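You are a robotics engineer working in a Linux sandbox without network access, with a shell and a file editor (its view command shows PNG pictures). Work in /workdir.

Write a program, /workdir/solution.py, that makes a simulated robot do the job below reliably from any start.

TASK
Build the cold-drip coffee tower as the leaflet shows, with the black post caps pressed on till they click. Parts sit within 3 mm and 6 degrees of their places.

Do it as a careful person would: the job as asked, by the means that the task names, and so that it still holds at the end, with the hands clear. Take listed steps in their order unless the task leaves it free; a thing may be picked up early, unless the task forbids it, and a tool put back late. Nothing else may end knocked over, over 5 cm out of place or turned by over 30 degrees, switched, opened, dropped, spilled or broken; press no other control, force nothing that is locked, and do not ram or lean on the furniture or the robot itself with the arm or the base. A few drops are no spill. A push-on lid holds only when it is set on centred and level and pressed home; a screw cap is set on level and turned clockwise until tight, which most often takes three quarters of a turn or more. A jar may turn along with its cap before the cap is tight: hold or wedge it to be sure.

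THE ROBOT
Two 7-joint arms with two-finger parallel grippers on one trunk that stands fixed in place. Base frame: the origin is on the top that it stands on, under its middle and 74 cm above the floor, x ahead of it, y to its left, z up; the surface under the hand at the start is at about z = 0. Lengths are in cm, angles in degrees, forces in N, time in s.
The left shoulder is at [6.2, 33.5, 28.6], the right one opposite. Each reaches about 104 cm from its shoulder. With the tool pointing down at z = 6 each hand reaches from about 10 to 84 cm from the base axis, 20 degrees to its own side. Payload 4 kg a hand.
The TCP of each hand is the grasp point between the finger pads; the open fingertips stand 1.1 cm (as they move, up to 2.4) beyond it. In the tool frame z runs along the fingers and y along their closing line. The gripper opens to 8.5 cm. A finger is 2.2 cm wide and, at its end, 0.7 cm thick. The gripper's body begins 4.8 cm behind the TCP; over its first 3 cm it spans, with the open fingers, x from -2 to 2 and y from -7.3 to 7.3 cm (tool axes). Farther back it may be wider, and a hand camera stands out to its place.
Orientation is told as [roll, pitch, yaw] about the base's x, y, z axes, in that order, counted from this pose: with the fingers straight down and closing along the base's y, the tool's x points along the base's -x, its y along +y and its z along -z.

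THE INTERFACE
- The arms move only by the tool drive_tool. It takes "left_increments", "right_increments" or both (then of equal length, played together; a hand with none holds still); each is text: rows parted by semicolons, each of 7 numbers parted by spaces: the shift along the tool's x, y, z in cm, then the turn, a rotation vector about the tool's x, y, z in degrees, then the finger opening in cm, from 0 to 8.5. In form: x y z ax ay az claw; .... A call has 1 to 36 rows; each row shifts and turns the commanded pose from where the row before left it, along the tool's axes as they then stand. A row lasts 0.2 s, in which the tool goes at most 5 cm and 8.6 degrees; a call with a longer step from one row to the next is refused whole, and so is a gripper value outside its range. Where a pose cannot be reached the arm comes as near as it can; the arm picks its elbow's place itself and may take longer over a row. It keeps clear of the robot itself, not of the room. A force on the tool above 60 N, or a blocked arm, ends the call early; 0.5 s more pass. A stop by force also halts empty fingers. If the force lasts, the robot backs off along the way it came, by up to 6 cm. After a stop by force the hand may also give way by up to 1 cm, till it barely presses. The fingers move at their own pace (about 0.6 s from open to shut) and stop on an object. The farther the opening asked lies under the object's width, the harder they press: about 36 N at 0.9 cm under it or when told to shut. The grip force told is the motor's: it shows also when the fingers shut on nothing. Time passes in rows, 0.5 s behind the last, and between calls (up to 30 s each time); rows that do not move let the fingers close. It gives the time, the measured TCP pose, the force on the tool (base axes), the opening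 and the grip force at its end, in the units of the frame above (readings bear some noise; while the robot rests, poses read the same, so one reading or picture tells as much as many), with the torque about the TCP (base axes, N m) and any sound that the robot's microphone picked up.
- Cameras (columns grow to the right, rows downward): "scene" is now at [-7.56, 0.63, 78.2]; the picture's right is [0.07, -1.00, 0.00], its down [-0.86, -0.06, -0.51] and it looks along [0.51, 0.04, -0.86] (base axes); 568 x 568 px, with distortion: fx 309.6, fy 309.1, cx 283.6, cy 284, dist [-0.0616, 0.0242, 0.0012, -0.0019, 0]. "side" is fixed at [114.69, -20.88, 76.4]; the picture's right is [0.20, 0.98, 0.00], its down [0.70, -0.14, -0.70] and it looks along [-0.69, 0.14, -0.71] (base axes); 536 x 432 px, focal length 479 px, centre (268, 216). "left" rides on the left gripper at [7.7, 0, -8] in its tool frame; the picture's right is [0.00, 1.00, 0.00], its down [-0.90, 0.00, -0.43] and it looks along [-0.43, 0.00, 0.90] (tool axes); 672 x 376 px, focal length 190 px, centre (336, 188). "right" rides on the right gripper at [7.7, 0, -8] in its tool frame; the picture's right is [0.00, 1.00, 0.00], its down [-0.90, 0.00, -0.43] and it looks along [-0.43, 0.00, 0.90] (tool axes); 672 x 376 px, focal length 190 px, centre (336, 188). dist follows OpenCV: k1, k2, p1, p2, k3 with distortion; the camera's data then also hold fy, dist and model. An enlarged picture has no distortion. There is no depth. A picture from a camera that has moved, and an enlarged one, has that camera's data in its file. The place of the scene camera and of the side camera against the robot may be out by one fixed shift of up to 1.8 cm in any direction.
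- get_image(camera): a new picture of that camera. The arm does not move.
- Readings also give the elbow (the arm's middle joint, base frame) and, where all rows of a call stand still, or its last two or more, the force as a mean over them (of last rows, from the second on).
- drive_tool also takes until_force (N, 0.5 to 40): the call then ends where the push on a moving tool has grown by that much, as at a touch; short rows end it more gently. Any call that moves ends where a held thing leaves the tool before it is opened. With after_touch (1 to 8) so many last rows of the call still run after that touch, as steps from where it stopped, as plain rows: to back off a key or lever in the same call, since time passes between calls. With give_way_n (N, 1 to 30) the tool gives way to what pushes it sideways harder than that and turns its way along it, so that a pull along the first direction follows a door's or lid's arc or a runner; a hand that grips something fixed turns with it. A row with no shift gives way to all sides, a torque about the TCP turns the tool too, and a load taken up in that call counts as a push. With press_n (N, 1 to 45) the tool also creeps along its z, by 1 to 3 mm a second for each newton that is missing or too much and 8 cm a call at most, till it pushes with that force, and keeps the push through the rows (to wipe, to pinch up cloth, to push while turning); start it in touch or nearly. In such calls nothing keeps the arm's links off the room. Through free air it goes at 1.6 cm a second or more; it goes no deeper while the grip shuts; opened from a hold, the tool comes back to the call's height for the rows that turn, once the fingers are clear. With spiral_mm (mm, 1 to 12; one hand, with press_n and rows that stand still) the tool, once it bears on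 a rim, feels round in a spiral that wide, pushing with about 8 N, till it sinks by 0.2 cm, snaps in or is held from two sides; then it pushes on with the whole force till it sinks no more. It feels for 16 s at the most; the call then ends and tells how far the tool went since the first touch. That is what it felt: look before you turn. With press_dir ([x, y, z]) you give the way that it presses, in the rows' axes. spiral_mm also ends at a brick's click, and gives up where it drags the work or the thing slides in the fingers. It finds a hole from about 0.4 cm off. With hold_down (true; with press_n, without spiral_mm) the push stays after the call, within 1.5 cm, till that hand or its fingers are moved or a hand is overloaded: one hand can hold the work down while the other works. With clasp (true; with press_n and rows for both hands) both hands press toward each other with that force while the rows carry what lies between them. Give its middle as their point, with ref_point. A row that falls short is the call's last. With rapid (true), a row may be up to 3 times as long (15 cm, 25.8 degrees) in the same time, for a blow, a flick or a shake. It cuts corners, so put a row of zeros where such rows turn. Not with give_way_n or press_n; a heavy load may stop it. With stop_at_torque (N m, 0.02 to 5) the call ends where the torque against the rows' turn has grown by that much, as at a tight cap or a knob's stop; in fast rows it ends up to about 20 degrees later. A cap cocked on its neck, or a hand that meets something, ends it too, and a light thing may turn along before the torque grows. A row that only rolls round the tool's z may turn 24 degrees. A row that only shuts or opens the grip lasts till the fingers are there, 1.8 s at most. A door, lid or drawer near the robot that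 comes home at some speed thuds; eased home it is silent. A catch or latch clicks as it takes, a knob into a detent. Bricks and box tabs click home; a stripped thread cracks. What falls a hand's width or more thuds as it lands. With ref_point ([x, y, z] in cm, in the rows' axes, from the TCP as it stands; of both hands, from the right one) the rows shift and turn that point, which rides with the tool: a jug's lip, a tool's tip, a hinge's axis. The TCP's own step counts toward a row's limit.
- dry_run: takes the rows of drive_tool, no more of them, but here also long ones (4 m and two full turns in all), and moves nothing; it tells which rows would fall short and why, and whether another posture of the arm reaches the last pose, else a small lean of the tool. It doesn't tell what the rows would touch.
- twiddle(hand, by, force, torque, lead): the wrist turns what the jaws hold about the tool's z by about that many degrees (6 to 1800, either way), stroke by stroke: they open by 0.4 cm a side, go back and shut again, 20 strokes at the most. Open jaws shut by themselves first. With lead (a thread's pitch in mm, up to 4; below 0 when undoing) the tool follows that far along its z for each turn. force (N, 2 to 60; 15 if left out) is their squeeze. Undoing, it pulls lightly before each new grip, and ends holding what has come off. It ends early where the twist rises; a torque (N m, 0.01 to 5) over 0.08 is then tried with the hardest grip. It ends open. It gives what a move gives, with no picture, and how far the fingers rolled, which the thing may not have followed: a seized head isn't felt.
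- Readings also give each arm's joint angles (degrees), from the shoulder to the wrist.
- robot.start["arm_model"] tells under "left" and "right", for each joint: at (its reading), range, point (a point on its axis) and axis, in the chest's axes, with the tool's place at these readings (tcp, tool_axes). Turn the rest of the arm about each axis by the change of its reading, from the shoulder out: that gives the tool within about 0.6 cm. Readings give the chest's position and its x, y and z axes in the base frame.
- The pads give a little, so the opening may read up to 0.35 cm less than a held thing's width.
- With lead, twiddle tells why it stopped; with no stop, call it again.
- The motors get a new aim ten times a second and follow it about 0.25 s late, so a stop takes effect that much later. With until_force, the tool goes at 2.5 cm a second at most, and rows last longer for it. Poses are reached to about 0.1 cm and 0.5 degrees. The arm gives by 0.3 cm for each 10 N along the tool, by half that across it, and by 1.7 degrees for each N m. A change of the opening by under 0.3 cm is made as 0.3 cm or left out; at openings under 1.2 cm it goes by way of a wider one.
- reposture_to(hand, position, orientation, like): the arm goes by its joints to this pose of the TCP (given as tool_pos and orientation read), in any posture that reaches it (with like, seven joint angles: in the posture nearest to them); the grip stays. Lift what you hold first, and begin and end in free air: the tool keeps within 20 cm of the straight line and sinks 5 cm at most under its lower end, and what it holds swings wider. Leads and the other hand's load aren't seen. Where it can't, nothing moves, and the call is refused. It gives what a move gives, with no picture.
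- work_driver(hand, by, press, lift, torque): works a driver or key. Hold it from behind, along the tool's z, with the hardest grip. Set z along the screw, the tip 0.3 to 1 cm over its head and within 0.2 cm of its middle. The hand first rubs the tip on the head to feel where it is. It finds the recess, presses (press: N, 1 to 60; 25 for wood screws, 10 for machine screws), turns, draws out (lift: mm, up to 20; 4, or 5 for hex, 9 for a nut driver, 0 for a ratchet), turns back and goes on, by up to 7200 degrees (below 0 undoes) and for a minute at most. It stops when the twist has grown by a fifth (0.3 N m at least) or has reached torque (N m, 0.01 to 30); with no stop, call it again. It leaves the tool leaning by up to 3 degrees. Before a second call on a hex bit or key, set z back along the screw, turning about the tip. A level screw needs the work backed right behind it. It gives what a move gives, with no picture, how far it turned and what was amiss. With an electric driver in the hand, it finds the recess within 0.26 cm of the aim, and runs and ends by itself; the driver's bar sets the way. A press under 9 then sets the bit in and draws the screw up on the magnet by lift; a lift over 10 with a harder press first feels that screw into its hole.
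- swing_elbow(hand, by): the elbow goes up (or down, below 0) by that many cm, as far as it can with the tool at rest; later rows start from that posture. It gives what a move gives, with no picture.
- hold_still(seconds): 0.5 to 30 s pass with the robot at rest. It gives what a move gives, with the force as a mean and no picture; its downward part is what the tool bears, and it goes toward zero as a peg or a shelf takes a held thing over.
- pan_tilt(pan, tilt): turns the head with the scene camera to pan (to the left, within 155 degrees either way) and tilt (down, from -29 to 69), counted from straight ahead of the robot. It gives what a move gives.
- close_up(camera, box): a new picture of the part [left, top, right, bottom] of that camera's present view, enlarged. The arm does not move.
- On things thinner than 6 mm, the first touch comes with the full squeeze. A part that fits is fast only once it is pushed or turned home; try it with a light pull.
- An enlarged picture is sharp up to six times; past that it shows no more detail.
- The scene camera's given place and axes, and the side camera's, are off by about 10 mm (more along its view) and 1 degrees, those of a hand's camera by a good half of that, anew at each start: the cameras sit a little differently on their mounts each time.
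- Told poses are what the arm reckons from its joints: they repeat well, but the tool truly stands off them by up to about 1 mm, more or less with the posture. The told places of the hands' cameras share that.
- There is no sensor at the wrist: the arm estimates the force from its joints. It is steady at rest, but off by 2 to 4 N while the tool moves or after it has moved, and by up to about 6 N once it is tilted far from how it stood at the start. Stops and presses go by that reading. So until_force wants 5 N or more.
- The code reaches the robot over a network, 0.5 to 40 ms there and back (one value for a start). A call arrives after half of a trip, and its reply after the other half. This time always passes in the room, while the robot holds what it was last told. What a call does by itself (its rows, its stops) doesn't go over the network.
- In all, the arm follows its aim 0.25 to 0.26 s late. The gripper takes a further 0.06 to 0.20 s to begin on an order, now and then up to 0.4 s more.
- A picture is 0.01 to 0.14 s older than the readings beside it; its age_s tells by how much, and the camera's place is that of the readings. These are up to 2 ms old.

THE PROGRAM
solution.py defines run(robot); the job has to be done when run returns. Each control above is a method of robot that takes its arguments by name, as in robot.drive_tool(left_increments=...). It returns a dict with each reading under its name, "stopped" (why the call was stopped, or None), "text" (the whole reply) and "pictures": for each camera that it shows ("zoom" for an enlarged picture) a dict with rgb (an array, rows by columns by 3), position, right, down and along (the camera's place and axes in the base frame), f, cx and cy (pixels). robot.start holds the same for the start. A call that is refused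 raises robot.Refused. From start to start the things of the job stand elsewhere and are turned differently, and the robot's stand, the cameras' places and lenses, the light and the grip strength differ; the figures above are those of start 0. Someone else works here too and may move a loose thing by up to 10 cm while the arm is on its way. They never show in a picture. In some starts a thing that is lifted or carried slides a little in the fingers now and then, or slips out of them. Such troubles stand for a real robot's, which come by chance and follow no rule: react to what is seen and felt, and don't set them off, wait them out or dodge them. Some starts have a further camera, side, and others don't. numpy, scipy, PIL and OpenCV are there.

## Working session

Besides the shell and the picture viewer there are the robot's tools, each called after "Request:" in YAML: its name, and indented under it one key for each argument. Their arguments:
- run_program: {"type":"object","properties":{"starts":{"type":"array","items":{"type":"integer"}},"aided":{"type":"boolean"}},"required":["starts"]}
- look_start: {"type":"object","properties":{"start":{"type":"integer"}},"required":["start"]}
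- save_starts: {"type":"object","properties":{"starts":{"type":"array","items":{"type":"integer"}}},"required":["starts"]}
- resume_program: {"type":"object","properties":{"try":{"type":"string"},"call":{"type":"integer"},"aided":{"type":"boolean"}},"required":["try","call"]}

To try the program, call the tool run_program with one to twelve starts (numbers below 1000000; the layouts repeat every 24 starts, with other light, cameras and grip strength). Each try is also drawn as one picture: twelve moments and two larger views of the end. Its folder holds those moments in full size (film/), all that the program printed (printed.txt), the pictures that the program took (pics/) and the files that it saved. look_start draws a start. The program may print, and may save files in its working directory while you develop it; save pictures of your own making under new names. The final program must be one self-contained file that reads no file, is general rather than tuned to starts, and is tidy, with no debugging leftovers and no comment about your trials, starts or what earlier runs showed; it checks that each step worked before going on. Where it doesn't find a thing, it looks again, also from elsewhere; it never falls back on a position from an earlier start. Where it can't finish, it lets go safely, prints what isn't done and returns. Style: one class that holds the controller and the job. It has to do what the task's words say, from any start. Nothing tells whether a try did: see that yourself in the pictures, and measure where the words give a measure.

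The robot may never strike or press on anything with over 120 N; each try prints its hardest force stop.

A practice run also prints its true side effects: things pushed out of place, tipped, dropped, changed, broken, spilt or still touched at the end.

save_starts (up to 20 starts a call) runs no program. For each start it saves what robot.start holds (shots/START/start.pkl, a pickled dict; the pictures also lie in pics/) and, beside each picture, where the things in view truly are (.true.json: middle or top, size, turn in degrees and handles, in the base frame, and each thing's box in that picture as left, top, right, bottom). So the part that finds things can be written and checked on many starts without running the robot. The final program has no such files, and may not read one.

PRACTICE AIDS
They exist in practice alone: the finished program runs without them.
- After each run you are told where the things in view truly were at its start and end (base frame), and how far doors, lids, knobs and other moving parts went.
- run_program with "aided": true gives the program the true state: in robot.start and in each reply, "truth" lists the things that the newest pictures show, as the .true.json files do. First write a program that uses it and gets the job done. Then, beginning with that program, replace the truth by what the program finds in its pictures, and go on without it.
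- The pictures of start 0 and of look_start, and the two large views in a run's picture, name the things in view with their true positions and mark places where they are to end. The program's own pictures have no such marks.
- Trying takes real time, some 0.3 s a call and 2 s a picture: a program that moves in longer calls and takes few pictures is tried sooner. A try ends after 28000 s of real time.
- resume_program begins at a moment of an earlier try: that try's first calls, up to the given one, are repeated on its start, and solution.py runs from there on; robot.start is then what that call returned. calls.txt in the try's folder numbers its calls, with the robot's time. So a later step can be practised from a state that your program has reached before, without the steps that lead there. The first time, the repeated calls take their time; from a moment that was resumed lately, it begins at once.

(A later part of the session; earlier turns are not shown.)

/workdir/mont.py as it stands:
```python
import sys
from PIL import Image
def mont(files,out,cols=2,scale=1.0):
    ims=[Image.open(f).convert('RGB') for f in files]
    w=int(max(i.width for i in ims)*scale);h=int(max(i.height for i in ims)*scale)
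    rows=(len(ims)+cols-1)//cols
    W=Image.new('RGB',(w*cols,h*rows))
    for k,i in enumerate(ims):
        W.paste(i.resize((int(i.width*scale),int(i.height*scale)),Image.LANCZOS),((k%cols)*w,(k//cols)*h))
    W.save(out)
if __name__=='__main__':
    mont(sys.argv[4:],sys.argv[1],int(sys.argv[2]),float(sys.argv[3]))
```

View /workdir/pics/m1.png

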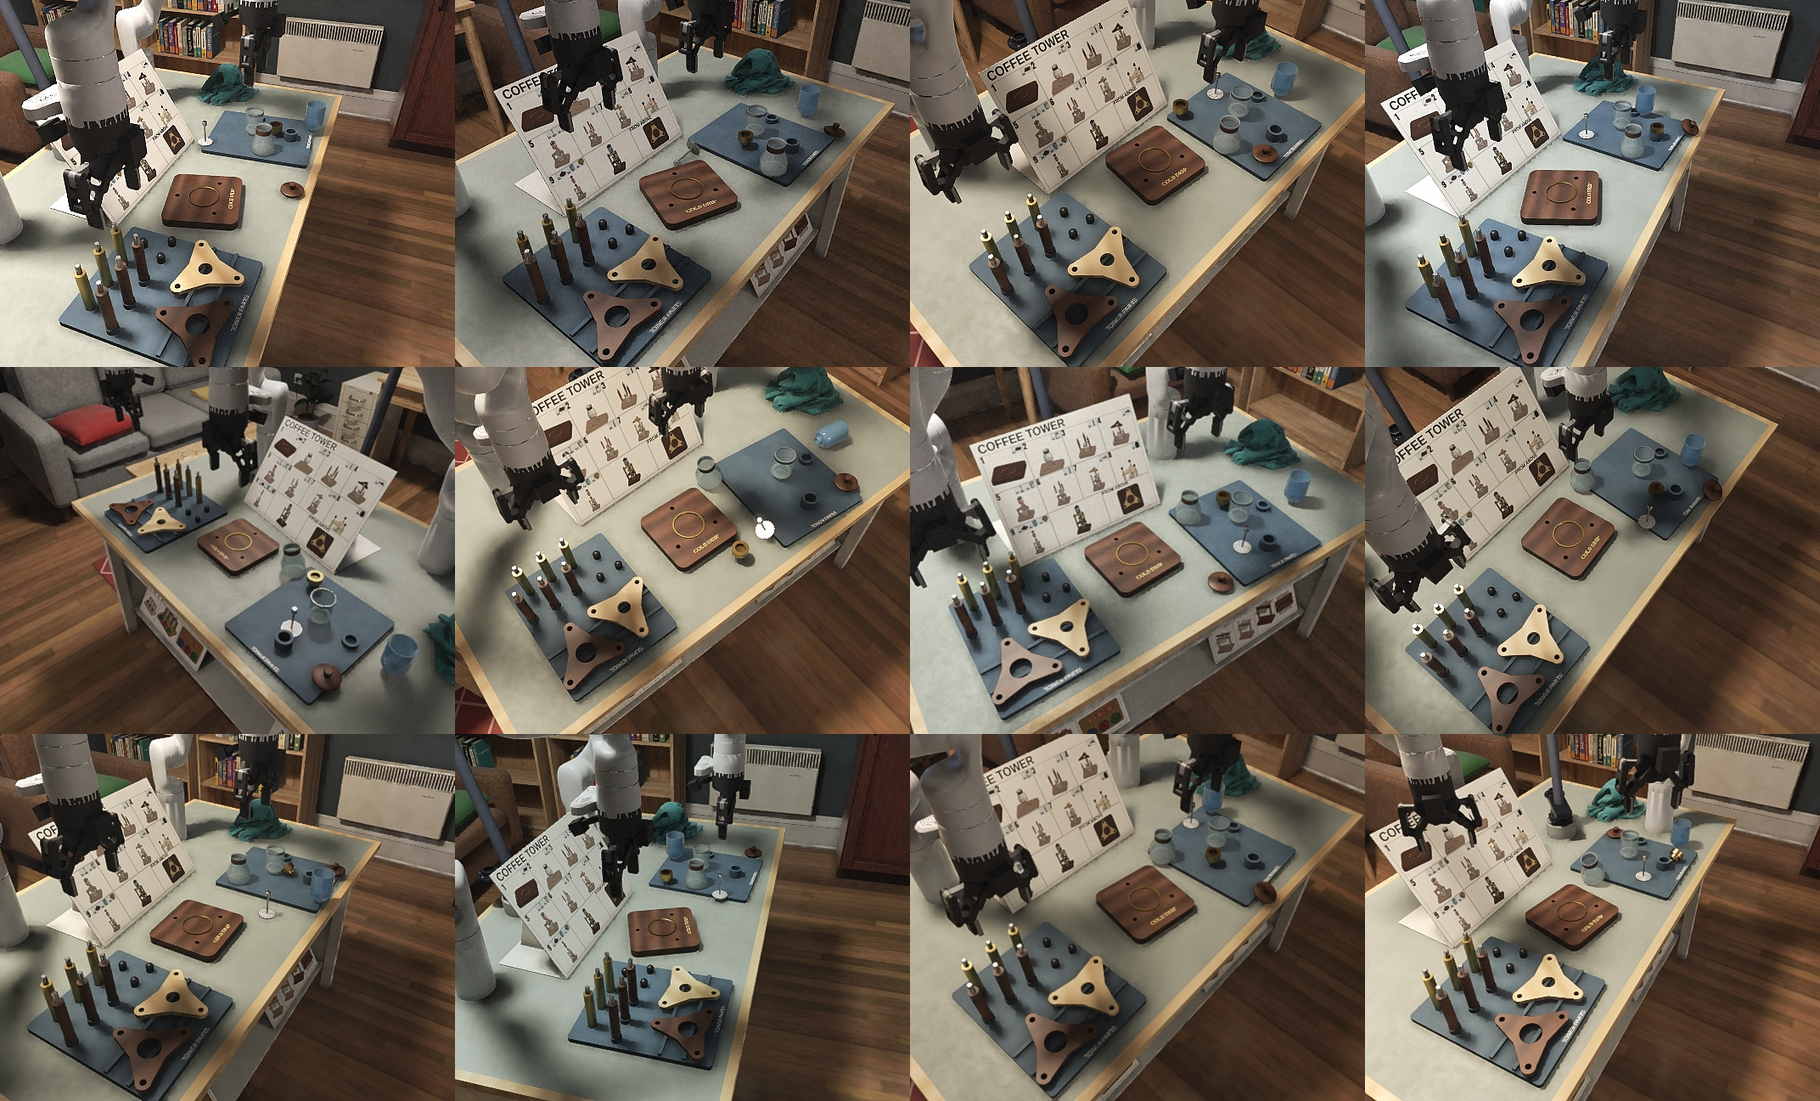

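```bash
cd /workdir; cat > solution.py <<'EOF'
import numpy as np, os, sys
def run(robot):
    print(os.getcwd(), os.listdir('.'), os.path.exists('/workdir/mont.py'), os.cpu_count())
    for box in [[70,30,300,220],[75,70,165,140],[150,50,240,120],[200,35,290,105],[90,110,180,180],[150,90,240,160],[205,75,295,145],[105,145,195,215],[170,130,260,200],[220,115,310,185]]:
        r = robot.close_up(camera="side", box=box)
EOF
```

```text
(no output)
```

Request:
run_program:
  starts: [7]

```text
start 7: the program ran to its end; ended at 0 s after 10 calls; force stops 0; side effects: none; picture: runs/004_start7/film.png
truly, at the start (base frame, cm): coffee tower base middle [39.7, -0.9, 1.3], turned 93.0 degrees; walnut post middle [39.5, -41.0, 7.8], turned 90.0 degrees; brass post middle [33.0, -38.3, 6.6], turned 90.0 degrees; walnut post middle [39.5, -35.5, 7.8], turned 90.0 degrees; brass post middle [33.0, -32.8, 6.6], turned 90.0 degrees; walnut post middle [39.5, -30.0, 7.8], turned 90.0 degrees; brass post middle [33.0, -27.3, 6.6], turned 90.0 degrees; walnut shelf middle [51.8, -35.9, 2.5], turned 90.0 degrees; maple shelf middle [49.2, -25.5, 2.5], turned 150.0 degrees; coffee carafe middle [36.0, 19.4, 5.2], turned -31.0 degrees; brewing cup middle [44.1, 29.7, 5.0], turned 88.0 degrees; steel filter middle [52.5, 23.4, 4.8], turned 69.0 degrees; brass dripper middle [37.6, 29.9, 3.2], turned 91.0 degrees; water funnel middle [46.2, 49.0, 4.4], turned 10.0 degrees; funnel lid middle [57.7, 11.8, 1.6], turned 47.0 degrees; post cap middle [40.0, -24.0, 2.3], turned 0.0 degrees
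truly, at the end (base frame, cm): coffee tower base middle [39.7, -0.9, 1.3], turned 93.0 degrees; walnut post middle [39.5, -41.0, 7.8], turned 90.0 degrees; brass post middle [33.0, -38.3, 6.6], turned 90.0 degrees; walnut post middle [39.5, -35.5, 7.8], turned 90.0 degrees; brass post middle [33.0, -32.8, 6.6], turned 90.0 degrees; walnut post middle [39.5, -30.0, 7.8], turned 90.0 degrees; brass post middle [33.0, -27.3, 6.6], turned 90.0 degrees; walnut shelf middle [51.8, -35.9, 2.5], turned 90.0 degrees; maple shelf middle [49.2, -25.5, 2.5], turned 150.0 degrees; coffee carafe middle [36.0, 19.4, 5.2], turned -31.0 degrees; brewing cup middle [44.1, 29.7, 5.0], turned 88.0 degrees; steel filter middle [52.5, 23.4, 4.8], turned 69.0 degrees; brass dripper middle [37.6, 29.9, 3.2], turned 91.0 degrees; water funnel middle [46.2, 49.0, 4.4], turned 10.0 degrees; funnel lid middle [57.7, 11.8, 1.6], turned 47.0 degrees; post cap middle [40.0, -24.0, 2.3], turned 0.0 degrees
/workdir/runs/004_start7 ['.link', 'solution.py', 'printed.txt', 'pics'] True 2
```

```bash
cd /workdir; python3 mont.py pics/m1.png 3 1.1 runs/004_start7/pics/00[2-9]_zoom.png runs/004_start7/pics/010_zoom.png
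```

```text
(no output)
```

View /workdir/pics/m1.png

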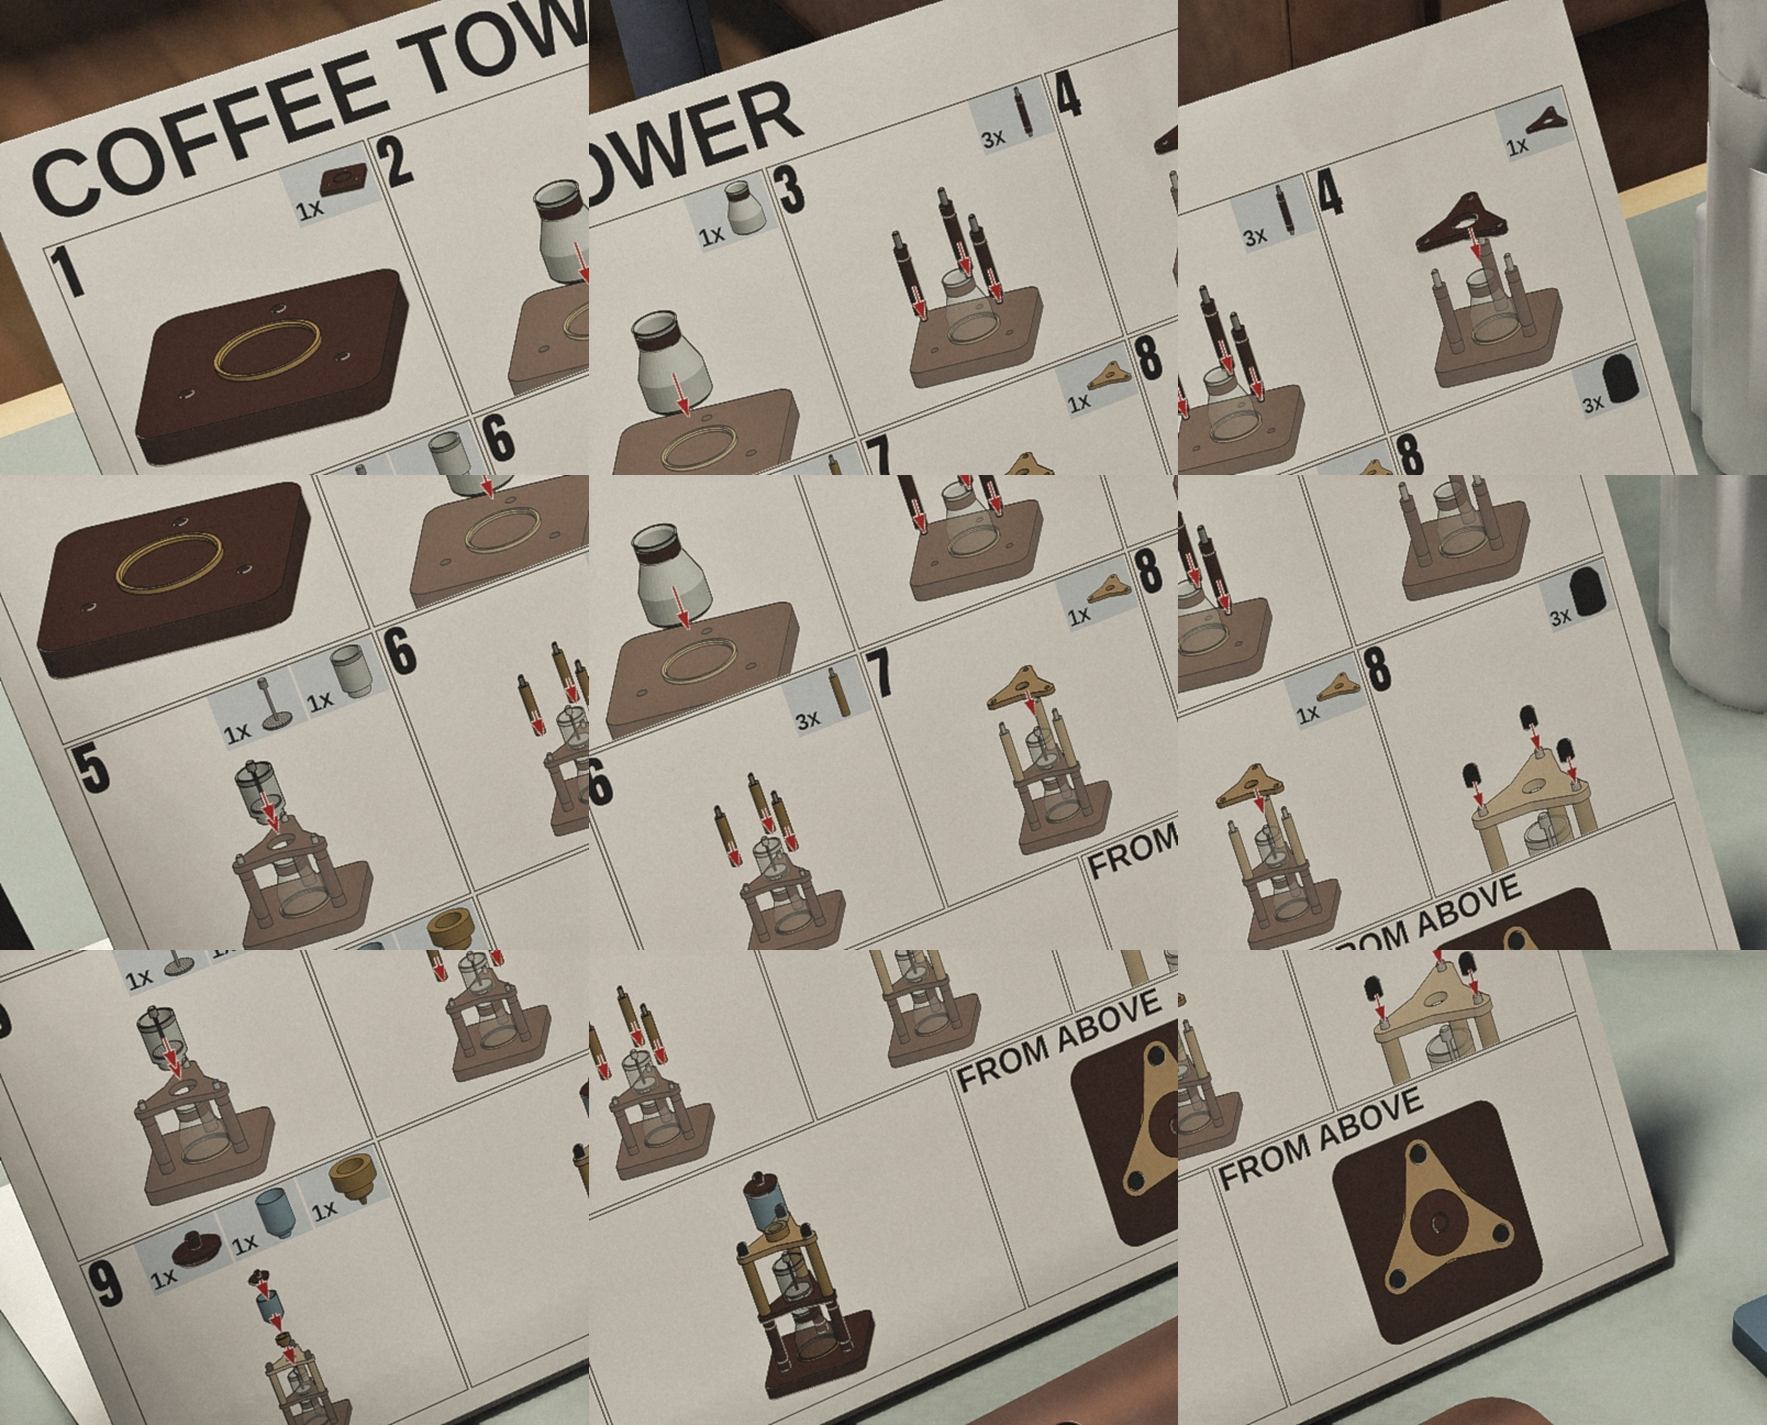

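```bash
mkdir -p /workdir/dev && cd /workdir && cat > dev/base.py <<'EOF'
import numpy as np, pickle, time
from scipy.spatial.transform import Rotation as Rot
R0 = np.diag([-1.0, 1.0, -1.0])
def rpy2R(o): return Rot.from_euler('xyz', o, degrees=True).as_matrix() @ R0
def R2rpy(R): return Rot.from_matrix(R @ R0).as_euler('xyz', degrees=True)
def down(yaw): return rpy2R([0,0,yaw])
def rv(v): return Rot.from_rotvec(np.radians(v)).as_matrix()
class Bot:
    def __init__(s, robot):
        s.r = robot; s.last = robot.start; s.open = {h: robot.start[h+'_width'] for h in ('left','right')}
        s.log = []
    def pose(s, h): return np.array(s.last[h+'_tool_pos']), rpy2R(s.last[h+'_orientation'])
    def drive(s, h, rows, **kw):
        txt = '; '.join(' '.join('%.4f' % v for v in r) for r in rows)
        s.last = s.r.drive_tool(**{h+'_increments': txt}, **kw)
        if s.last['stopped']: print('stopped:', s.last['stopped'])
        return s.last
    def rows(s, h, p1, R1, w=None, step=4.0, turn=8.0):
        p0, Ra = s.pose(h)
        if w is None: w = s.open[h]
        s.open[h] = w
        d = np.array(p1, float) - p0
        r = Rot.from_matrix(Ra.T @ R1).as_rotvec()
        n = int(max(1, np.ceil(np.linalg.norm(d)/step), np.ceil(np.degrees(np.linalg.norm(r))/turn)))
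        rows = []; R = Ra
        for i in range(n):
            rows.append([*(R.T @ d / n), *(np.degrees(r)/n), w]); R = R @ Rot.from_rotvec(r/n).as_matrix()
        return rows
    def move(s, h, p1, R1=None, w=None, step=4.0, turn=8.0, **kw):
        if R1 is None: R1 = s.pose(h)[1]
        rows = s.rows(h, p1, R1, w, step, turn)
        for i in range(0, len(rows), 36):
            r = s.drive(h, rows[i:i+36], **kw)
            if r['stopped']: break
        return r
    def grip(s, h, w):
        s.open[h] = w
        return s.drive(h, [[0]*6+[w]]*2)
    def shot(s, h, box=None, tag=''):
        r = s.r.get_image(camera=h) if box is None else s.r.close_up(camera=h, box=[float(b) for b in box])
        p = dict(r['pictures'][h if box is None else 'zoom']); p['tag'] = tag; p['cam'] = h; p['truth'] = r.get('truth')
        if h in ('left','right'): p['tool'] = s.pose(h); p['q'] = s.last[h+'_joint angles']; p['width'] = s.last[h+'_width']
        s.log.append(p); return p
    def save(s): pickle.dump(s.log, open('log.pkl','wb'))
    def show(s, h, tag=''):
        l = s.last
        print(tag, 't', l['t'], 'pos', l[h+'_tool_pos'], 'o', l[h+'_orientation'], 'F', l[h+'_contact_force'], 'M', l[h+'_moment'], 'w', l[h+'_width'], l[h+'_grasp_force'], 'q', l[h+'_joint angles'], 'el', l[h+'_elbow'])
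EOF
cat > solution.py <<'EOF'
import sys; sys.path.insert(0,'/workdir/dev')
from base import *
def run(robot):
    b = Bot(robot)
    t=time.time()
    r = b.move('left',[45,35,32]); print(r['text']); print(r.keys(), r['pictures'].keys(), time.time()-t)
    b.show('right')
    for yaw in (45,90,135,180):
        t=time.time();b.move('right',[50,-30,32],down(yaw)); b.show('right',str(time.time()-t))
    t=time.time();b.shot('right');print(time.time()-t)
    t=time.time();b.shot('right',[280,150,392,213]);print(time.time()-t)
    b.move('right',[42,-1,16],down(180)); b.show('right'); b.shot('right'); b.shot('right',[224,125,448,251])
    for i in range(4):
        b.drive('right',[[0,0,0,0,0,0,8.5]]); b.show('right')
    for i in range(4):
        b.drive('right',[[0.03,0,0,0,0,0,8.5]]); b.show('right')
    print(robot.dry_run(right_increments='0 0 5 0 0 0 8.5; 80 0 0 0 0 0 8.5')['text'])
    print(robot.dry_run(right_increments='0 0 5 0 0 0 8.5; 10 0 0 0 0 0 8.5'))
    b.save()
EOF
```

```text
(no output)
```

Request:
run_program:
  starts: [7]
  aided: true

```text
start 7: the program crashed; ended at 0 s after 1 calls; force stops 0; side effects: none; picture: runs/005_start7/film.png
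truly, at the start (base frame, cm): coffee tower base middle [39.7, -0.9, 1.3], turned 93.0 degrees; walnut post middle [39.5, -41.0, 7.8], turned 90.0 degrees; brass post middle [33.0, -38.3, 6.6], turned 90.0 degrees; walnut post middle [39.5, -35.5, 7.8], turned 90.0 degrees; brass post middle [33.0, -32.8, 6.6], turned 90.0 degrees; walnut post middle [39.5, -30.0, 7.8], turned 90.0 degrees; brass post middle [33.0, -27.3, 6.6], turned 90.0 degrees; walnut shelf middle [51.8, -35.9, 2.5], turned 90.0 degrees; maple shelf middle [49.2, -25.5, 2.5], turned 150.0 degrees; coffee carafe middle [36.0, 19.4, 5.2], turned -31.0 degrees; brewing cup middle [44.1, 29.7, 5.0], turned 88.0 degrees; steel filter middle [52.5, 23.4, 4.8], turned 69.0 degrees; brass dripper middle [37.6, 29.9, 3.2], turned 91.0 degrees; water funnel middle [46.2, 49.0, 4.4], turned 10.0 degrees; funnel lid middle [57.7, 11.8, 1.6], turned 47.0 degrees; post cap middle [40.0, -24.0, 2.3], turned 0.0 degrees
truly, at the end (base frame, cm): coffee tower base middle [39.7, -0.9, 1.3], turned 93.0 degrees; walnut post middle [39.5, -41.0, 7.8], turned 90.0 degrees; brass post middle [33.0, -38.3, 6.6], turned 90.0 degrees; walnut post middle [39.5, -35.5, 7.8], turned 90.0 degrees; brass post middle [33.0, -32.8, 6.6], turned 90.0 degrees; walnut post middle [39.5, -30.0, 7.8], turned 90.0 degrees; brass post middle [33.0, -27.3, 6.6], turned 90.0 degrees; walnut shelf middle [51.8, -35.9, 2.5], turned 90.0 degrees; maple shelf middle [49.2, -25.5, 2.5], turned 150.0 degrees; coffee carafe middle [36.0, 19.4, 5.2], turned -31.0 degrees; brewing cup middle [44.1, 29.7, 5.0], turned 88.0 degrees; steel filter middle [52.5, 23.4, 4.8], turned 69.0 degrees; brass dripper middle [37.6, 29.9, 3.2], turned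 91.0 degrees; water funnel middle [46.2, 49.0, 4.4], turned 10.0 degrees; funnel lid middle [57.7, 11.8, 1.6], turned 47.0 degrees; post cap middle [40.0, -24.0, 2.3], turned 0.0 degrees
Traceback (most recent call last):
  File "solution.py", line 6, in run
    r = b.move('left',[45,35,32]); print(r['text']); print(r.keys(), r['pictures'].keys(), time.time()-t)
  File "/workdir/dev/base.py", line 33, in move
    r = s.drive(h, rows[i:i+36], **kw)
  File "/workdir/dev/base.py", line 15, in drive
    s.last = s.r.drive_tool(**{h+'_increments': txt}, **kw)
             ~~~~~~~~~~~~~~^^^^^^^^^^^^^^^^^^^^^^^^^^^^^^^^
Refused: 8.53 is not a number from 0 to 8.5
```

```bash
cd /workdir && sed -i "s/s.open = {h: robot.start\[h+'_width'\]/s.open = {h: min(8.5, robot.start[h+'_width'])/" dev/base.py
```

```text
(no output)
```

Request:
run_program:
  starts: [7]
  aided: true

```text
start 7: the program ran to its end; ended at 18 s after 20 calls; force stops 0; side effects: none; picture: runs/006_start7/film.png
truly, at the start (base frame, cm): coffee tower base middle [39.7, -0.9, 1.3], turned 93.0 degrees; walnut post middle [39.5, -41.0, 7.8], turned 90.0 degrees; brass post middle [33.0, -38.3, 6.6], turned 90.0 degrees; walnut post middle [39.5, -35.5, 7.8], turned 90.0 degrees; brass post middle [33.0, -32.8, 6.6], turned 90.0 degrees; walnut post middle [39.5, -30.0, 7.8], turned 90.0 degrees; brass post middle [33.0, -27.3, 6.6], turned 90.0 degrees; walnut shelf middle [51.8, -35.9, 2.5], turned 90.0 degrees; maple shelf middle [49.2, -25.5, 2.5], turned 150.0 degrees; coffee carafe middle [36.0, 19.4, 5.2], turned -31.0 degrees; brewing cup middle [44.1, 29.7, 5.0], turned 88.0 degrees; steel filter middle [52.5, 23.4, 4.8], turned 69.0 degrees; brass dripper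 middle [37.6, 29.9, 3.2], turned 91.0 degrees; water funnel middle [46.2, 49.0, 4.4], turned 10.0 degrees; funnel lid middle [57.7, 11.8, 1.6], turned 47.0 degrees; post cap middle [40.0, -24.0, 2.3], turned 0.0 degrees
truly, at the end (base frame, cm): coffee tower base middle [39.7, -0.9, 1.3], turned 93.0 degrees; walnut post middle [39.5, -41.0, 7.8], turned 90.0 degrees; brass post middle [33.0, -38.3, 6.6], turned 90.0 degrees; walnut post middle [39.5, -35.5, 7.8], turned 90.0 degrees; brass post middle [33.0, -32.8, 6.6], turned 90.0 degrees; walnut post middle [39.5, -30.0, 7.8], turned 90.0 degrees; brass post middle [33.0, -27.3, 6.6], turned 90.0 degrees; walnut shelf middle [51.8, -35.9, 2.5], turned 90.0 degrees; maple shelf middle [49.2, -25.5, 2.5], turned 150.0 degrees; coffee carafe middle [36.0, 19.4, 5.2], turned -31.0 degrees; brewing cup middle [44.1, 29.7, 5.0], turned 88.0 degrees; steel filter middle [52.5, 23.4, 4.8], turned 69.0 degrees; brass dripper middle [37.6, 29.9, 3.2], turned 91.0 degrees; water funnel middle [46.2, 49.0, 4.4], turned 10.0 degrees; funnel lid middle [57.7, 11.8, 1.6], turned 47.0 degrees; post cap middle [40.0, -24.0, 2.3], turned 0.0 degrees
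 [-2.2, 0.6, -1.1] M [-0.17, -0.25, 0.04] w 8.53 0.0 q [53.4, 32.4, 18.6, 92.4, -11.7, 57.2, -31.1] el [20.01, -15.1, 63.99]
right hand would fall short: row 2 (row 2: joint 4 at its end (1 is at the shoulder); short by 51.2 cm and 0.0 degrees; no clear posture reaches the last pose from here)
{'stopped': None, 'text': 'every row is in reach', 'every row is in reach': '', 'truth': [{'name': 'coffee tower base', 'centre': [39.7, -0.9, 1.3], 'size': [18.0, 18.0, 2.6], 'yaw': 93.0, 'tilt': 0, 'foot_top_z': [0.0, 2.6]}, {'name': 'walnut post', 'centre': [39.5, -41.0, 7.8], 'size': [2.0, 2.0, 12.9], 'yaw': 90.0, 'tilt': 0, 'foot_top_z': [1.3, 14.2]}, {'name': 'brass post', 'centre': [33.0, -38.3, 6.6], 'size': [2.0, 2.0, 11.9], 'yaw': 90.0, 'tilt': 0, 'foot_top_z': [0.6, 12.5]}, {'name': 'walnut post', 'centre': [39.5, -35.5, 7.8], 'size': [2.0, 2.0, 12.9], 'yaw': 90.0, 'tilt': 0, 'foot_top_z': [1.3, 14.2]}, {'name': 'brass post', 'centre': [33.0, -32.8, 6.6], 'size': [2.0, 2.0, 11.9], 'yaw': 90.0, 'tilt': 0, 'foot_top_z': [0.6, 12.5]}, {'name': 'walnut post', 'centre': [39.5, -30.0, 7.8], 'size': [2.0, 2.0, 12.9], 'yaw': 90.0, 'tilt': 0, 'foot_top_z': [1.3, 14.2]}, {'name': 'brass post', 'centre': [33.0, -27.3, 6.6], 'size': [2.0, 2.0, 11.9], 'yaw': 90.0, 'tilt': 0, 'foot_top_z': [0.6, 12.5]}, {'name': 'walnut shelf', 'centre': [51.8, -35.9, 2.5], 'size': [13.9, 12.7, 1.0], 'yaw': 90.0, 'tilt': 0, 'foot_top_z': [2.0, 3.0]}, {'name': 'maple shelf', 'centre': [49.2, -25.5, 2.5], 'size': [13.9, 12.7, 1.0], 'yaw': 150.0, 'tilt': 0, 'foot_top_z': [2.0, 3.0]}, {'name': 'coffee carafe', 'centre': [36.0, 19.4, 5.2], 'size': [6.7, 6.7, 7.9], 'yaw': -31.0, 'tilt': 0, 'foot_top_z': [1.2, 9.1]}, {'name': 'brewing cup', 'centre': [44.1, 29.7, 5.0], 'size': [5.5, 5.5, 7.6], 'yaw': 88.0, 'tilt':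 0, 'foot_top_z': [1.2, 8.8]}, {'name': 'steel filter', 'centre': [52.5, 23.4, 4.8], 'size': [4.6, 4.6, 7.2], 'yaw': 69.0, 'tilt': 0, 'foot_top_z': [1.2, 8.5]}, {'name': 'brass dripper', 'centre': [37.6, 29.9, 3.2], 'size': [4.0, 4.0, 3.9], 'yaw': 91.0, 'tilt': 0, 'foot_top_z': [1.2, 5.1]}, {'name': 'water funnel', 'centre': [46.2, 49.0, 4.4], 'size': [5.9, 5.9, 8.7], 'yaw': 10.0, 'tilt': 0, 'foot_top_z': [0.0, 8.7]}, {'name': 'funnel lid', 'centre': [57.7, 11.8, 1.6], 'size': [6.0, 6.0, 3.1], 'yaw': 47.0, 'tilt': 0, 'foot_top_z': [0.0, 3.1]}, {'name': 'post cap', 'centre': [40.0, -24.0, 2.3], 'size': [1.8, 1.8, 2.1], 'yaw': 0.0, 'tilt': 0, 'foot_top_z': [1.2, 3.3]}], 'pictures': {}}
```

```bash
cd /workdir; cat runs/006*/printed.txt | cut -c1-900
```

```text
t: 2.5
left_tool_pos: [45.02, 34.97, 32.02]
left_orientation: [-0.1, 0.1, -0.1]
left_contact_force: [0.2, -1.1, 0.5]
left_moment: [0.24, 0.01, -0.05]
left_width: 8.53
left_grasp_force: 0.0
left_joint angles: [-33.3, 15.3, -39.3, 90.0, 9.7, 78.3, 173.1]
left_elbow: [14.6, 39.39, 69.3]
right_tool_pos: [49.67, -39.48, 30.99]
right_orientation: [0.0, -0.1, 0.0]
right_contact_force: [-0.9, 0.2, 0.4]
right_moment: [0.0, -0.13, 0.01]
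right_width: 8.53
right_grasp_force: 0.1
right_joint angles: [34.3, 28.6, 69.0, 85.1, -26.7, 84.4, -145.1]
right_elbow: [23.58, -22.09, 65.2]
left joints allow a turn about the tool's z of: [50.0, -360.0]
chest position: [0.0, -0.0, 28.58]
chest axes: [[1.0, 0.0, 0.0], [0.0, 1.0, 0.0], [0.0, 0.0, 1.0]]
head pan, tilt: [3.4, 62.9]
dict_keys(['stopped', 'text', 't', 'left_tool_pos', 'left_orientation', 'left_contact_force', 'left_moment', 'left_width', 'left_grasp_force', 'left_joint angles', 'left_elbow', 'right_tool_pos', 'right_orientation', 'right_contact_force', 'right_moment', 'right_width', 'right_grasp_force', 'right_joint angles', 'right_elbow', "left joints allow a turn about the tool's z of", 'chest position', 'chest axes', 'head pan, tilt', 'truth', 'pictures']) dict_keys([]) 1.5608365535736084
 t 2.5 pos [49.67, -39.48, 30.99] o [0.0, -0.1, 0.0] F [-0.9, 0.2, 0.4] M [0.0, -0.13, 0.01] w 8.53 0.1 q [34.3, 28.6, 69.0, 85.1, -26.7, 84.4, -145.1] el [23.58, -22.09, 65.2]
1.142158031463623 t 4.2 pos [50.01, -30.0, 32.0] o [-0.1, 0.0, 45.3] F [-1.5, 1.5, -0.2] M [-0.23, -0.28, 0.01] w 8.53 0.1 q [41.1, 24.0, 57.0, 83.4, -20.0, 83.4, -118.9] el [19.82, -22.0, 66.78]
1.1428422927856445 t 6.0 pos [50.01, -30.03, 31.96] o [0.1, 0.0, 89.8] F [-1.3, 1.7, 1.7] M [-0.31, -0.2, -0.1] w 8.53 0.1 q [34.4, 21.5, 45.3, 83.0, -15.2, 82.0, -79.1] el [19.48, -24.7, 67.61]
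1.5977036952972412 t 7.7 pos [49.99, -29.94, 32.14] o [-0.2, -0.1, 135.0] F [-1.8, 0.3, 0.2] M [0.01, -0.2, 0.03] w 8.53 0.0 q [29.2, 19.8, 37.0, 82.9, -12.1, 81.1, -37.1] el [19.1, -26.39, 68.01]
1.3723008632659912 t 9.6 pos [49.94, -30.06, 31.98] o [0.0, 0.0, -180.0] F [-2.5, 1.5, 0.7] M [-0.28, -0.24, 0.02] w 8.53 0.0 q [22.6, 18.9, 26.9, 82.8, -8.5, 80.4, 4.6] el [18.99, -28.19, 68.31]
0.46942901611328125
0.3856978416442871
 t 12.1 pos [42.06, -0.94, 15.84] o [0.2, -0.1, 180.0] F [-1.7, 1.5, -0.1] M [-0.24, -0.22, 0.11] w 8.53 0.0 q [53.6, 32.4, 18.6, 92.5, -11.7, 57.2, -31.3] el [19.9, -15.1, 64.01]
 t 12.9 pos [42.08, -0.99, 15.88] o [0.1, -0.1, 180.0] F [-1.7, 1.5, -0.1] M [-0.24, -0.22, 0.11] w 8.53 0.1 q [53.5, 32.3, 18.6, 92.6, -11.7, 57.2, -31.2] el [19.9, -15.1, 64.01]
 t 13.7 pos [42.08, -0.99, 15.88] o [0.1, -0.1, 180.0] F [-1.7, 1.5, -0.2] M [-0.24, -0.23, 0.11] w 8.53 0.0 q [53.5, 32.3, 18.6, 92.6, -11.7, 57.2, -31.2] el [19.9, -15.1, 64.01]
 t 14.4 pos [42.08, -0.99, 15.88] o [0.1, -0.1, 180.0] F [-1.7, 1.5, -0.2] M [-0.24, -0.22, 0.11] w 8.53 0.1 q [53.5, 32.3, 18.6, 92.6, -11.7, 57.2, -31.2] el [19.9, -15.1, 64.01]
 t 15.1 pos [42.08, -0.99, 15.88] o [0.1, -0.1, 180.0] F [-1.7, 1.5, -0.2] M [-0.24, -0.23, 0.12] w 8.53 0.0 q [53.5, 32.3, 18.6, 92.6, -11.7, 57.2, -31.2] el [19.9, -15.1, 64.01]
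 t 15.9 pos [42.08, -0.99, 15.88] o [0.1, -0.1, 180.0] F [-1.7, 1.5, -0.2] M [-0.24, -0.22, 0.11] w 8.53 0.2 q [53.5, 32.3, 18.6, 92.6, -11.7, 57.2, -31.2] el [19.9, -15.1, 64.01]
 t 16.6 pos [42.2, -0.98, 15.9] o [0.1, -0.1, 180.0] F [-2.1, 0.6, -1.1] M [-0.17, -0.25, 0.04] w 8.53 0.1 q [53.4, 32.4, 18.6, 92.4, -11.7, 57.2, -31.1] el [20.01, -15.1, 63.99]
 t 17.3 pos [42.18, -0.99, 15.89] o [0.1, -0.1, 180.0] F [-2.1, 0.6, -1.1] M [-0.17, -0.24, 0.04] w 8.53 0.0 q [53.4, 32.4, 18.6, 92.4, -11.7, 57.2, -31.1] el [20.01, -15.1, 63.99]
 t 18.0 pos [42.18, -0.98, 15.9] o [0.1, -0.1, 180.0] F [-2.2, 0.6, -1.1] M [-0.17, -0.25, 0.04] w 8.53 0.0 q [53.4, 32.4, 18.6, 92.4, -11.7, 57.2, -31.1] el [20.01, -15.1, 63.99]
right hand would fall short: row 2 (row 2: joint 4 at its end (1 is at the shoulder); short by 51.2 cm and 0.0 degrees; no clear posture reaches the last pose from here)
{'stopped': None, 'text': 'every row is in reach', 'every row is in reach': '', 'truth': [{'name': 'coffee tower base', 'centre': [39.7, -0.9, 1.3], 'size': [18.0, 18.0, 2.6], 'yaw': 93.0, 'tilt': 0, 'foot_top_z': [0.0, 2.6]}, {'name': 'walnut post', 'centre': [39.5, -41.0, 7.8], 'size': [2.0, 2.0, 12.9], 'yaw': 90.0, 'tilt': 0, 'foot_top_z': [1.3, 14.2]}, {'name': 'brass post', 'centre': [33.0, -38.3, 6.6], 'size': [2.0, 2.0, 11.9], 'yaw': 90.0, 'tilt': 0, 'foot_top_z': [0.6, 12.5]}, {'name': 'walnut post', 'centre': [39.5, -35.5, 7.8], 'size': [2.0, 2.0, 12.9], 'yaw': 90.0, 'tilt': 0, 'foot_top_z': [1.3, 14.2]}, {'name': 'brass post', 'centre': [33.0, -32.8, 6.6], 'size': [2.0, 2.0, 11.9], 'yaw': 90.0, 'tilt': 0, 'foot_top_z': [0.6, 12.5]}, {'name': 'walnut post', 'centre': [39.5, -30.0, 7.8], 'size': [2.0, 2.0, 12.9], 'yaw': 90.0, 'tilt': 0, 'foot_top_z': [1.3, 14.2]}, {'name': 'brass
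```

```bash
cd /workdir; ls runs/006*/pics; python3 mont.py pics/m1.png 2 1.3 runs/006_start7/pics/00[1-9]*.png; cat runs/006*/pics/00[1-9]*.json
```

```text
000_left.json
000_left.png
000_right.json
000_right.png
000_scene.json
000_scene.png
000_side.json
000_side.png
007_right.json
007_right.png
008_zoom.json
008_zoom.png
011_right.json
011_right.png
012_zoom.json
012_zoom.png
{"position": [57.6, -30.08, 39.97], "right": [0.0012, -1.0, 0.0015], "down": [-0.9015, -0.0004, 0.4327], "along": [-0.4327, -0.0019, -0.9015], "f": 190.3, "cx": 336.0, "cy": 188.0, "age_s": 0.043}{"position": [57.61, -30.08, 39.96], "right": [0.0011, -1.0, 0.0014], "down": [-0.9015, -0.0003, 0.4327], "along": [-0.4327, -0.0018, -0.9015], "f": 1135.9, "cx": 336.0, "cy": 226.8, "age_s": 0.017}
```

View /workdir/pics/m1.png

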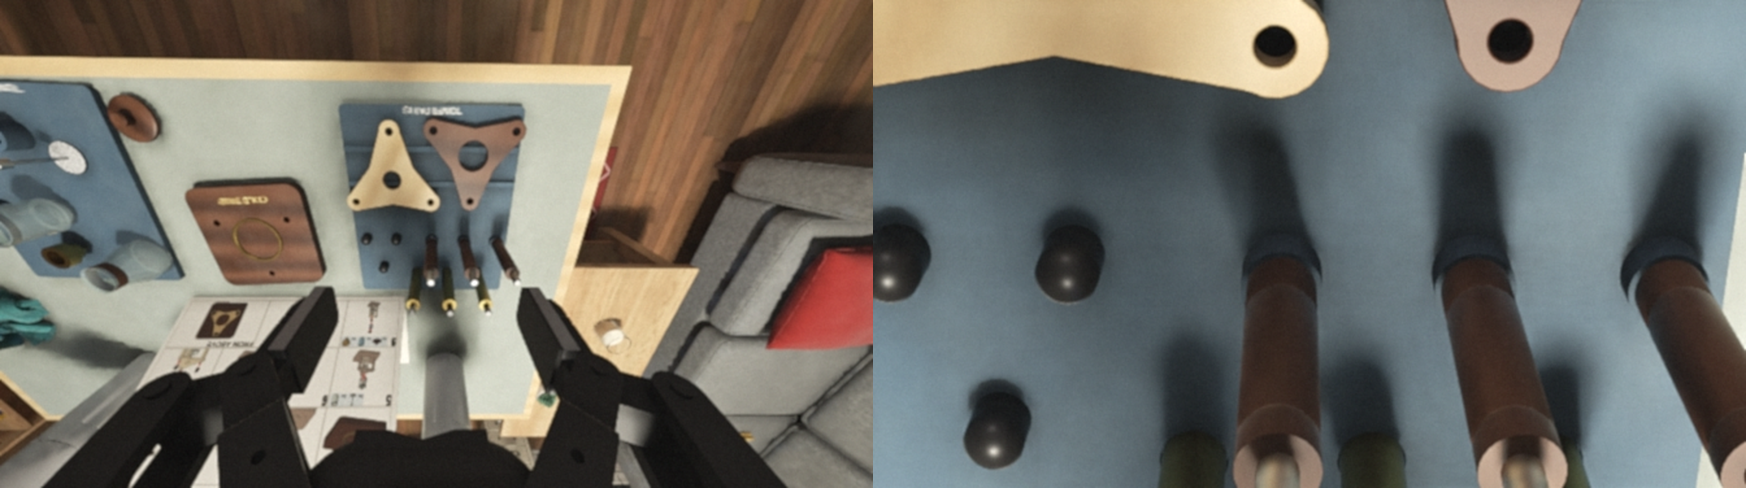

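```bash
cd /workdir && cat >> dev/base.py <<'EOF'

CAM_P = np.array([7.7,0,-8.0])
CAM_R = np.array([[0,1.0,0],[-0.9012,0,-0.4334],[-0.4334,0,0.9012]])  # rows right, down, along in tool axes
def unit(v): v=np.array(v,float); return v/np.linalg.norm(v)
def proj(p, P):
    d = np.atleast_2d(P) - p['position']
    z = d @ p['along']
    return np.stack([p['cx'] + p['f']*(d @ p['right'])/z, p['cy'] + p['f']*(d @ p['down'])/z], -1)
def truth(r, name): return [t for t in r['truth'] if t['name']==name]
def lean(yaw, tilt):
    "tool down, turned by yaw, then tipped about its own y so that the fingers point away from the camera side"
    return down(yaw) @ rv([0,-tilt,0])
def zoom_at(b, h, P, rad, tag=''):
    p, R = b.pose(h)
    c = CAM_R @ (R.T @ (np.array(P)-p) - CAM_P)
    u, v = 336+190.3*c[0]/c[2], 188+190.3*c[1]/c[2]
    hh = max(31.4, 190.3*rad/c[2]); hw = hh*672/376
    u = np.clip(u, hw, 672-hw); v = np.clip(v, hh, 376-hh)
    return b.shot(h, [u-hw, v-hh, u+hw, v+hh], tag)
def look_pose(P, yaw, tilt, dist, off=0.0):
    "tool pose from which P lies on the camera axis (off: degrees toward the picture's top)"
    R = lean(yaw, tilt)
    d = np.cos(np.radians(off))*CAM_R[2] - np.sin(np.radians(off))*CAM_R[1]
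    return np.array(P) - R @ (CAM_P + dist*d), R
EOF
cat > solution.py <<'EOF'
import sys; sys.path.insert(0,'/workdir/dev')
from base import *
def run(robot):
    b = Bot(robot); S=robot.start
    T = lambda n,i=0: np.array(truth(S,n)[i]['centre'])
    b.move('left',[45,35,32], down(90)); b.move('left',[45,35,32], down(180))
    b.move('right',[50,-30,32],down(90)); b.move('right',[50,-30,32],down(180))
    B = T('coffee tower base')+[0,0,1.3]
    for yaw,tilt,dist,off in [(180,0,22,15),(120,0,22,15),(90,0,22,15),(240,0,22,15),(290,0,22,15),(180,25,20,0),(180,-20,18,0),(180,0,32,10),(230,20,24,-5),(140,20,24,-5)]:
        p,R = look_pose(B,yaw,tilt,dist,off); b.move('right',p,R); b.grip('right',8.5); b.show('right')
        zoom_at(b,'right',B,9,'base')
        zoom_at(b,'right',B+[5,6,0],3,'base')
        zoom_at(b,'right',B+[5,-6,0],3,'base')
        zoom_at(b,'right',B+[-6,0,0],3,'base')
    b.move('right',[50,-15,30],down(180))
    for n,rad in (('walnut shelf',8),('maple shelf',8)):
        for yaw,tilt,dist,off in [(180,-10,24,15),(180,20,22,0)]:
            p,R = look_pose(T(n),yaw,tilt,dist,off); b.move('right',p,R); b.grip('right',8.5); b.show('right'); zoom_at(b,'right',T(n),rad,n)
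    p,R = look_pose(T('walnut post',1),180,45,24,0); b.move('right',p,R); b.grip('right',8.5); b.show('right')
    zoom_at(b,'right',T('walnut post',1),8,'posts'); zoom_at(b,'right',T('walnut post',1)+[0,0,5],2,'posts'); zoom_at(b,'right',T('walnut post',1)-[0,0,5],2,'posts')
    zoom_at(b,'right',T('post cap'),2,'caps')
    b.move('right',[55,-35,32],down(180))
    for n,rad in (('coffee carafe',5.5),('brewing cup',5.5),('steel filter',5),('brass dripper',3),('water funnel',6),('funnel lid',3.5)):
        for yaw,tilt,dist,off in [(180,0,20,15),(180,30,24,0)]:
            p,R = look_pose(T(n),yaw,tilt,dist,off); p[2]=max(p[2],13); b.move('left',p,R); b.grip('left',8.5); b.show('left'); zoom_at(b,'left',T(n),rad,n)
    b.save()
EOF
```

```text
(no output)
```

Request:
run_program:
  starts: [17]
  aided: true

```text
start 17: the program ran to its end; ended at 89 s after 120 calls; force stops 0; side effects: none; picture: runs/007_start17/film.png
truly, at the start (base frame, cm): coffee tower base middle [42.2, -2.7, 1.3], turned 96.0 degrees; walnut post middle [44.5, -46.0, 7.8], turned 90.0 degrees; brass post middle [38.0, -43.3, 6.6], turned 90.0 degrees; walnut post middle [44.5, -40.5, 7.8], turned 90.0 degrees; brass post middle [38.0, -37.8, 6.6], turned 90.0 degrees; walnut post middle [44.5, -35.0, 7.8], turned 90.0 degrees; brass post middle [38.0, -32.3, 6.6], turned 90.0 degrees; walnut shelf middle [56.8, -40.9, 2.5], turned 90.0 degrees; maple shelf middle [54.2, -30.5, 2.5], turned 150.0 degrees; coffee carafe middle [43.4, 14.0, 5.2], turned -155.0 degrees; brewing cup middle [47.0, 25.5, 5.0], turned 90.0 degrees; steel filter middle [53.8, 16.0, 4.8], turned 74.0 degrees; brass dripper middle [58.5, 25.0, 3.5], turned 90.0 degrees; water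 funnel middle [54.5, 42.8, 4.4], turned 86.0 degrees; funnel lid middle [37.5, 36.3, 2.8], turned -4.0 degrees; post cap middle [45.0, -29.0, 2.3], turned 0.0 degrees
truly, at the end (base frame, cm): coffee tower base middle [42.2, -2.7, 1.3], turned 96.0 degrees; walnut post middle [44.5, -46.0, 7.8], turned 90.0 degrees; brass post middle [38.0, -43.3, 6.6], turned 90.0 degrees; walnut post middle [44.5, -40.5, 7.8], turned 90.0 degrees; brass post middle [38.0, -37.8, 6.6], turned 90.0 degrees; walnut post middle [44.5, -35.0, 7.8], turned 90.0 degrees; brass post middle [38.0, -32.3, 6.6], turned 90.0 degrees; walnut shelf middle [56.8, -40.9, 2.5], turned 90.0 degrees; maple shelf middle [54.2, -30.5, 2.5], turned 150.0 degrees; coffee carafe middle [43.4, 14.0, 5.2], turned -155.0 degrees; brewing cup middle [47.0, 25.5, 5.0], turned 90.0 degrees; steel filter middle [53.8, 16.0, 4.8], turned 74.0 degrees; brass dripper middle [58.5, 25.0, 3.5], turned 90.0 degrees; water funnel middle [54.5, 42.8, 4.4], turned 86.0 degrees; funnel lid middle [37.5, 36.3, 2.8], turned -4.0 degrees; post cap middle [45.0, -29.0, 2.3], turned 0.0 degrees
s [60.02, -30.45, 13.04] o [0.3, -19.6, -179.8] F [-1.0, -0.3, -1.0] M [0.03, -0.2, -0.14] w 8.51 0.0 q [158.1, -72.6, 103.0, 54.9, 58.3, 106.7, -32.1] el [43.59, -46.71, 41.7]
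 t 51.5 pos [57.18, -37.38, 14.7] o [0.0, -36.9, -179.9] F [-2.5, -1.3, -0.8] M [0.42, -0.11, -0.43] w 8.51 0.2 q [173.0, -67.6, 174.2, 32.2, 8.1, 117.1, 4.4] el [44.8, -35.89, 44.7]
 t 56.1 pos [39.4, 14.06, 16.91] o [0.1, 0.0, 180.0] F [-0.6, 0.8, -1.6] M [-0.02, -0.08, 0.04] w 8.51 0.0 q [31.3, 19.9, 2.5, 110.3, -1.2, 49.8, -28.0] el [18.5, 25.99, 68.08]
 t 58.5 pos [52.54, 13.95, 15.64] o [-0.3, -30.0, -180.0] F [-1.1, 0.6, 0.6] M [-0.1, -0.12, -0.08] w 8.51 0.1 q [17.5, 56.2, 1.2, 51.5, -9.1, 101.3, -16.0] el [39.51, 23.0, 52.0]
 t 61.0 pos [43.01, 25.46, 16.63] o [0.0, 0.0, -180.0] F [-0.2, -2.1, -0.3] M [0.45, -0.09, 0.01] w 8.51 0.1 q [14.3, 19.4, 3.9, 111.6, -1.8, 49.0, -9.5] el [19.71, 30.02, 68.21]
 t 63.5 pos [56.13, 25.52, 15.44] o [0.2, -29.9, -179.9] F [-1.0, -0.4, -0.3] M [0.04, -0.06, -0.06] w 8.51 0.0 q [7.6, 58.1, 3.7, 47.7, -5.9, 104.1, -4.8] el [41.48, 28.8, 50.81]
 t 65.8 pos [49.86, 16.03, 16.53] o [0.0, -0.4, 179.7] F [-1.8, 1.0, -1.6] M [-0.07, -0.37, 0.02] w 8.51 0.1 q [25.4, 30.0, 6.8, 93.9, -4.2, 56.6, -17.0] el [25.28, 24.38, 65.0]
 t 69.3 pos [61.8, 16.16, 15.47] o [0.4, -26.1, -179.8] F [-0.7, -0.1, -0.8] M [0.13, 0.01, -0.16] w 8.51 0.0 q [11.4, 72.6, -17.3, 14.9, 8.2, 118.0, -18.4] el [45.38, 25.6, 41.41]
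 t 72.2 pos [54.46, 24.96, 15.18] o [0.1, 0.0, -179.8] F [0.2, -0.6, -0.1] M [0.21, 0.01, -0.14] w 8.51 0.1 q [-7.8, 36.5, -27.4, 90.1, 18.7, 58.0, -25.3] el [30.49, 37.0, 62.61]
 t 75.3 pos [64.92, 24.95, 14.22] o [0.1, -23.6, -179.9] F [-1.5, 1.8, -0.8] M [-0.17, -0.1, 0.1] w 8.51 0.0 q [4.7, 74.6, -19.2, 11.7, 14.6, 117.7, -9.7] el [46.39, 30.29, 40.0]
 t 80.0 pos [50.53, 42.86, 16.08] o [-0.1, 0.0, 179.9] F [-1.3, -0.9, 0.0] M [0.32, -0.25, 0.04] w 8.51 0.0 q [-28.0, 30.9, -23.0, 96.7, 14.3, 55.3, -0.2] el [24.6, 43.6, 64.79]
 t 83.1 pos [62.46, 42.84, 14.91] o [-0.1, -26.9, 180.0] F [-2.6, 1.0, -0.7] M [-0.1, -0.29, -0.02] w 8.51 0.0 q [-7.4, 70.6, 4.2, 19.5, 0.6, 116.6, 9.9] el [45.29, 38.6, 42.52]
 t 86.8 pos [33.5, 36.26, 14.56] o [0.0, -0.3, 179.9] F [-0.8, 1.1, -0.5] M [-0.08, -0.04, -0.11] w 8.51 0.0 q [-6.6, 10.9, 0.4, 129.9, -0.1, 39.5, 7.2] el [13.91, 34.51, 69.9]
 t 89.1 pos [46.66, 36.37, 13.32] o [0.0, -29.9, 179.9] F [-2.4, 0.8, 0.4] M [-0.1, -0.25, -0.04] w 8.51 0.0 q [-2.6, 45.8, 1.7, 78.5, 0.9, 85.5, 3.9] el [36.1, 34.91, 57.9]
```

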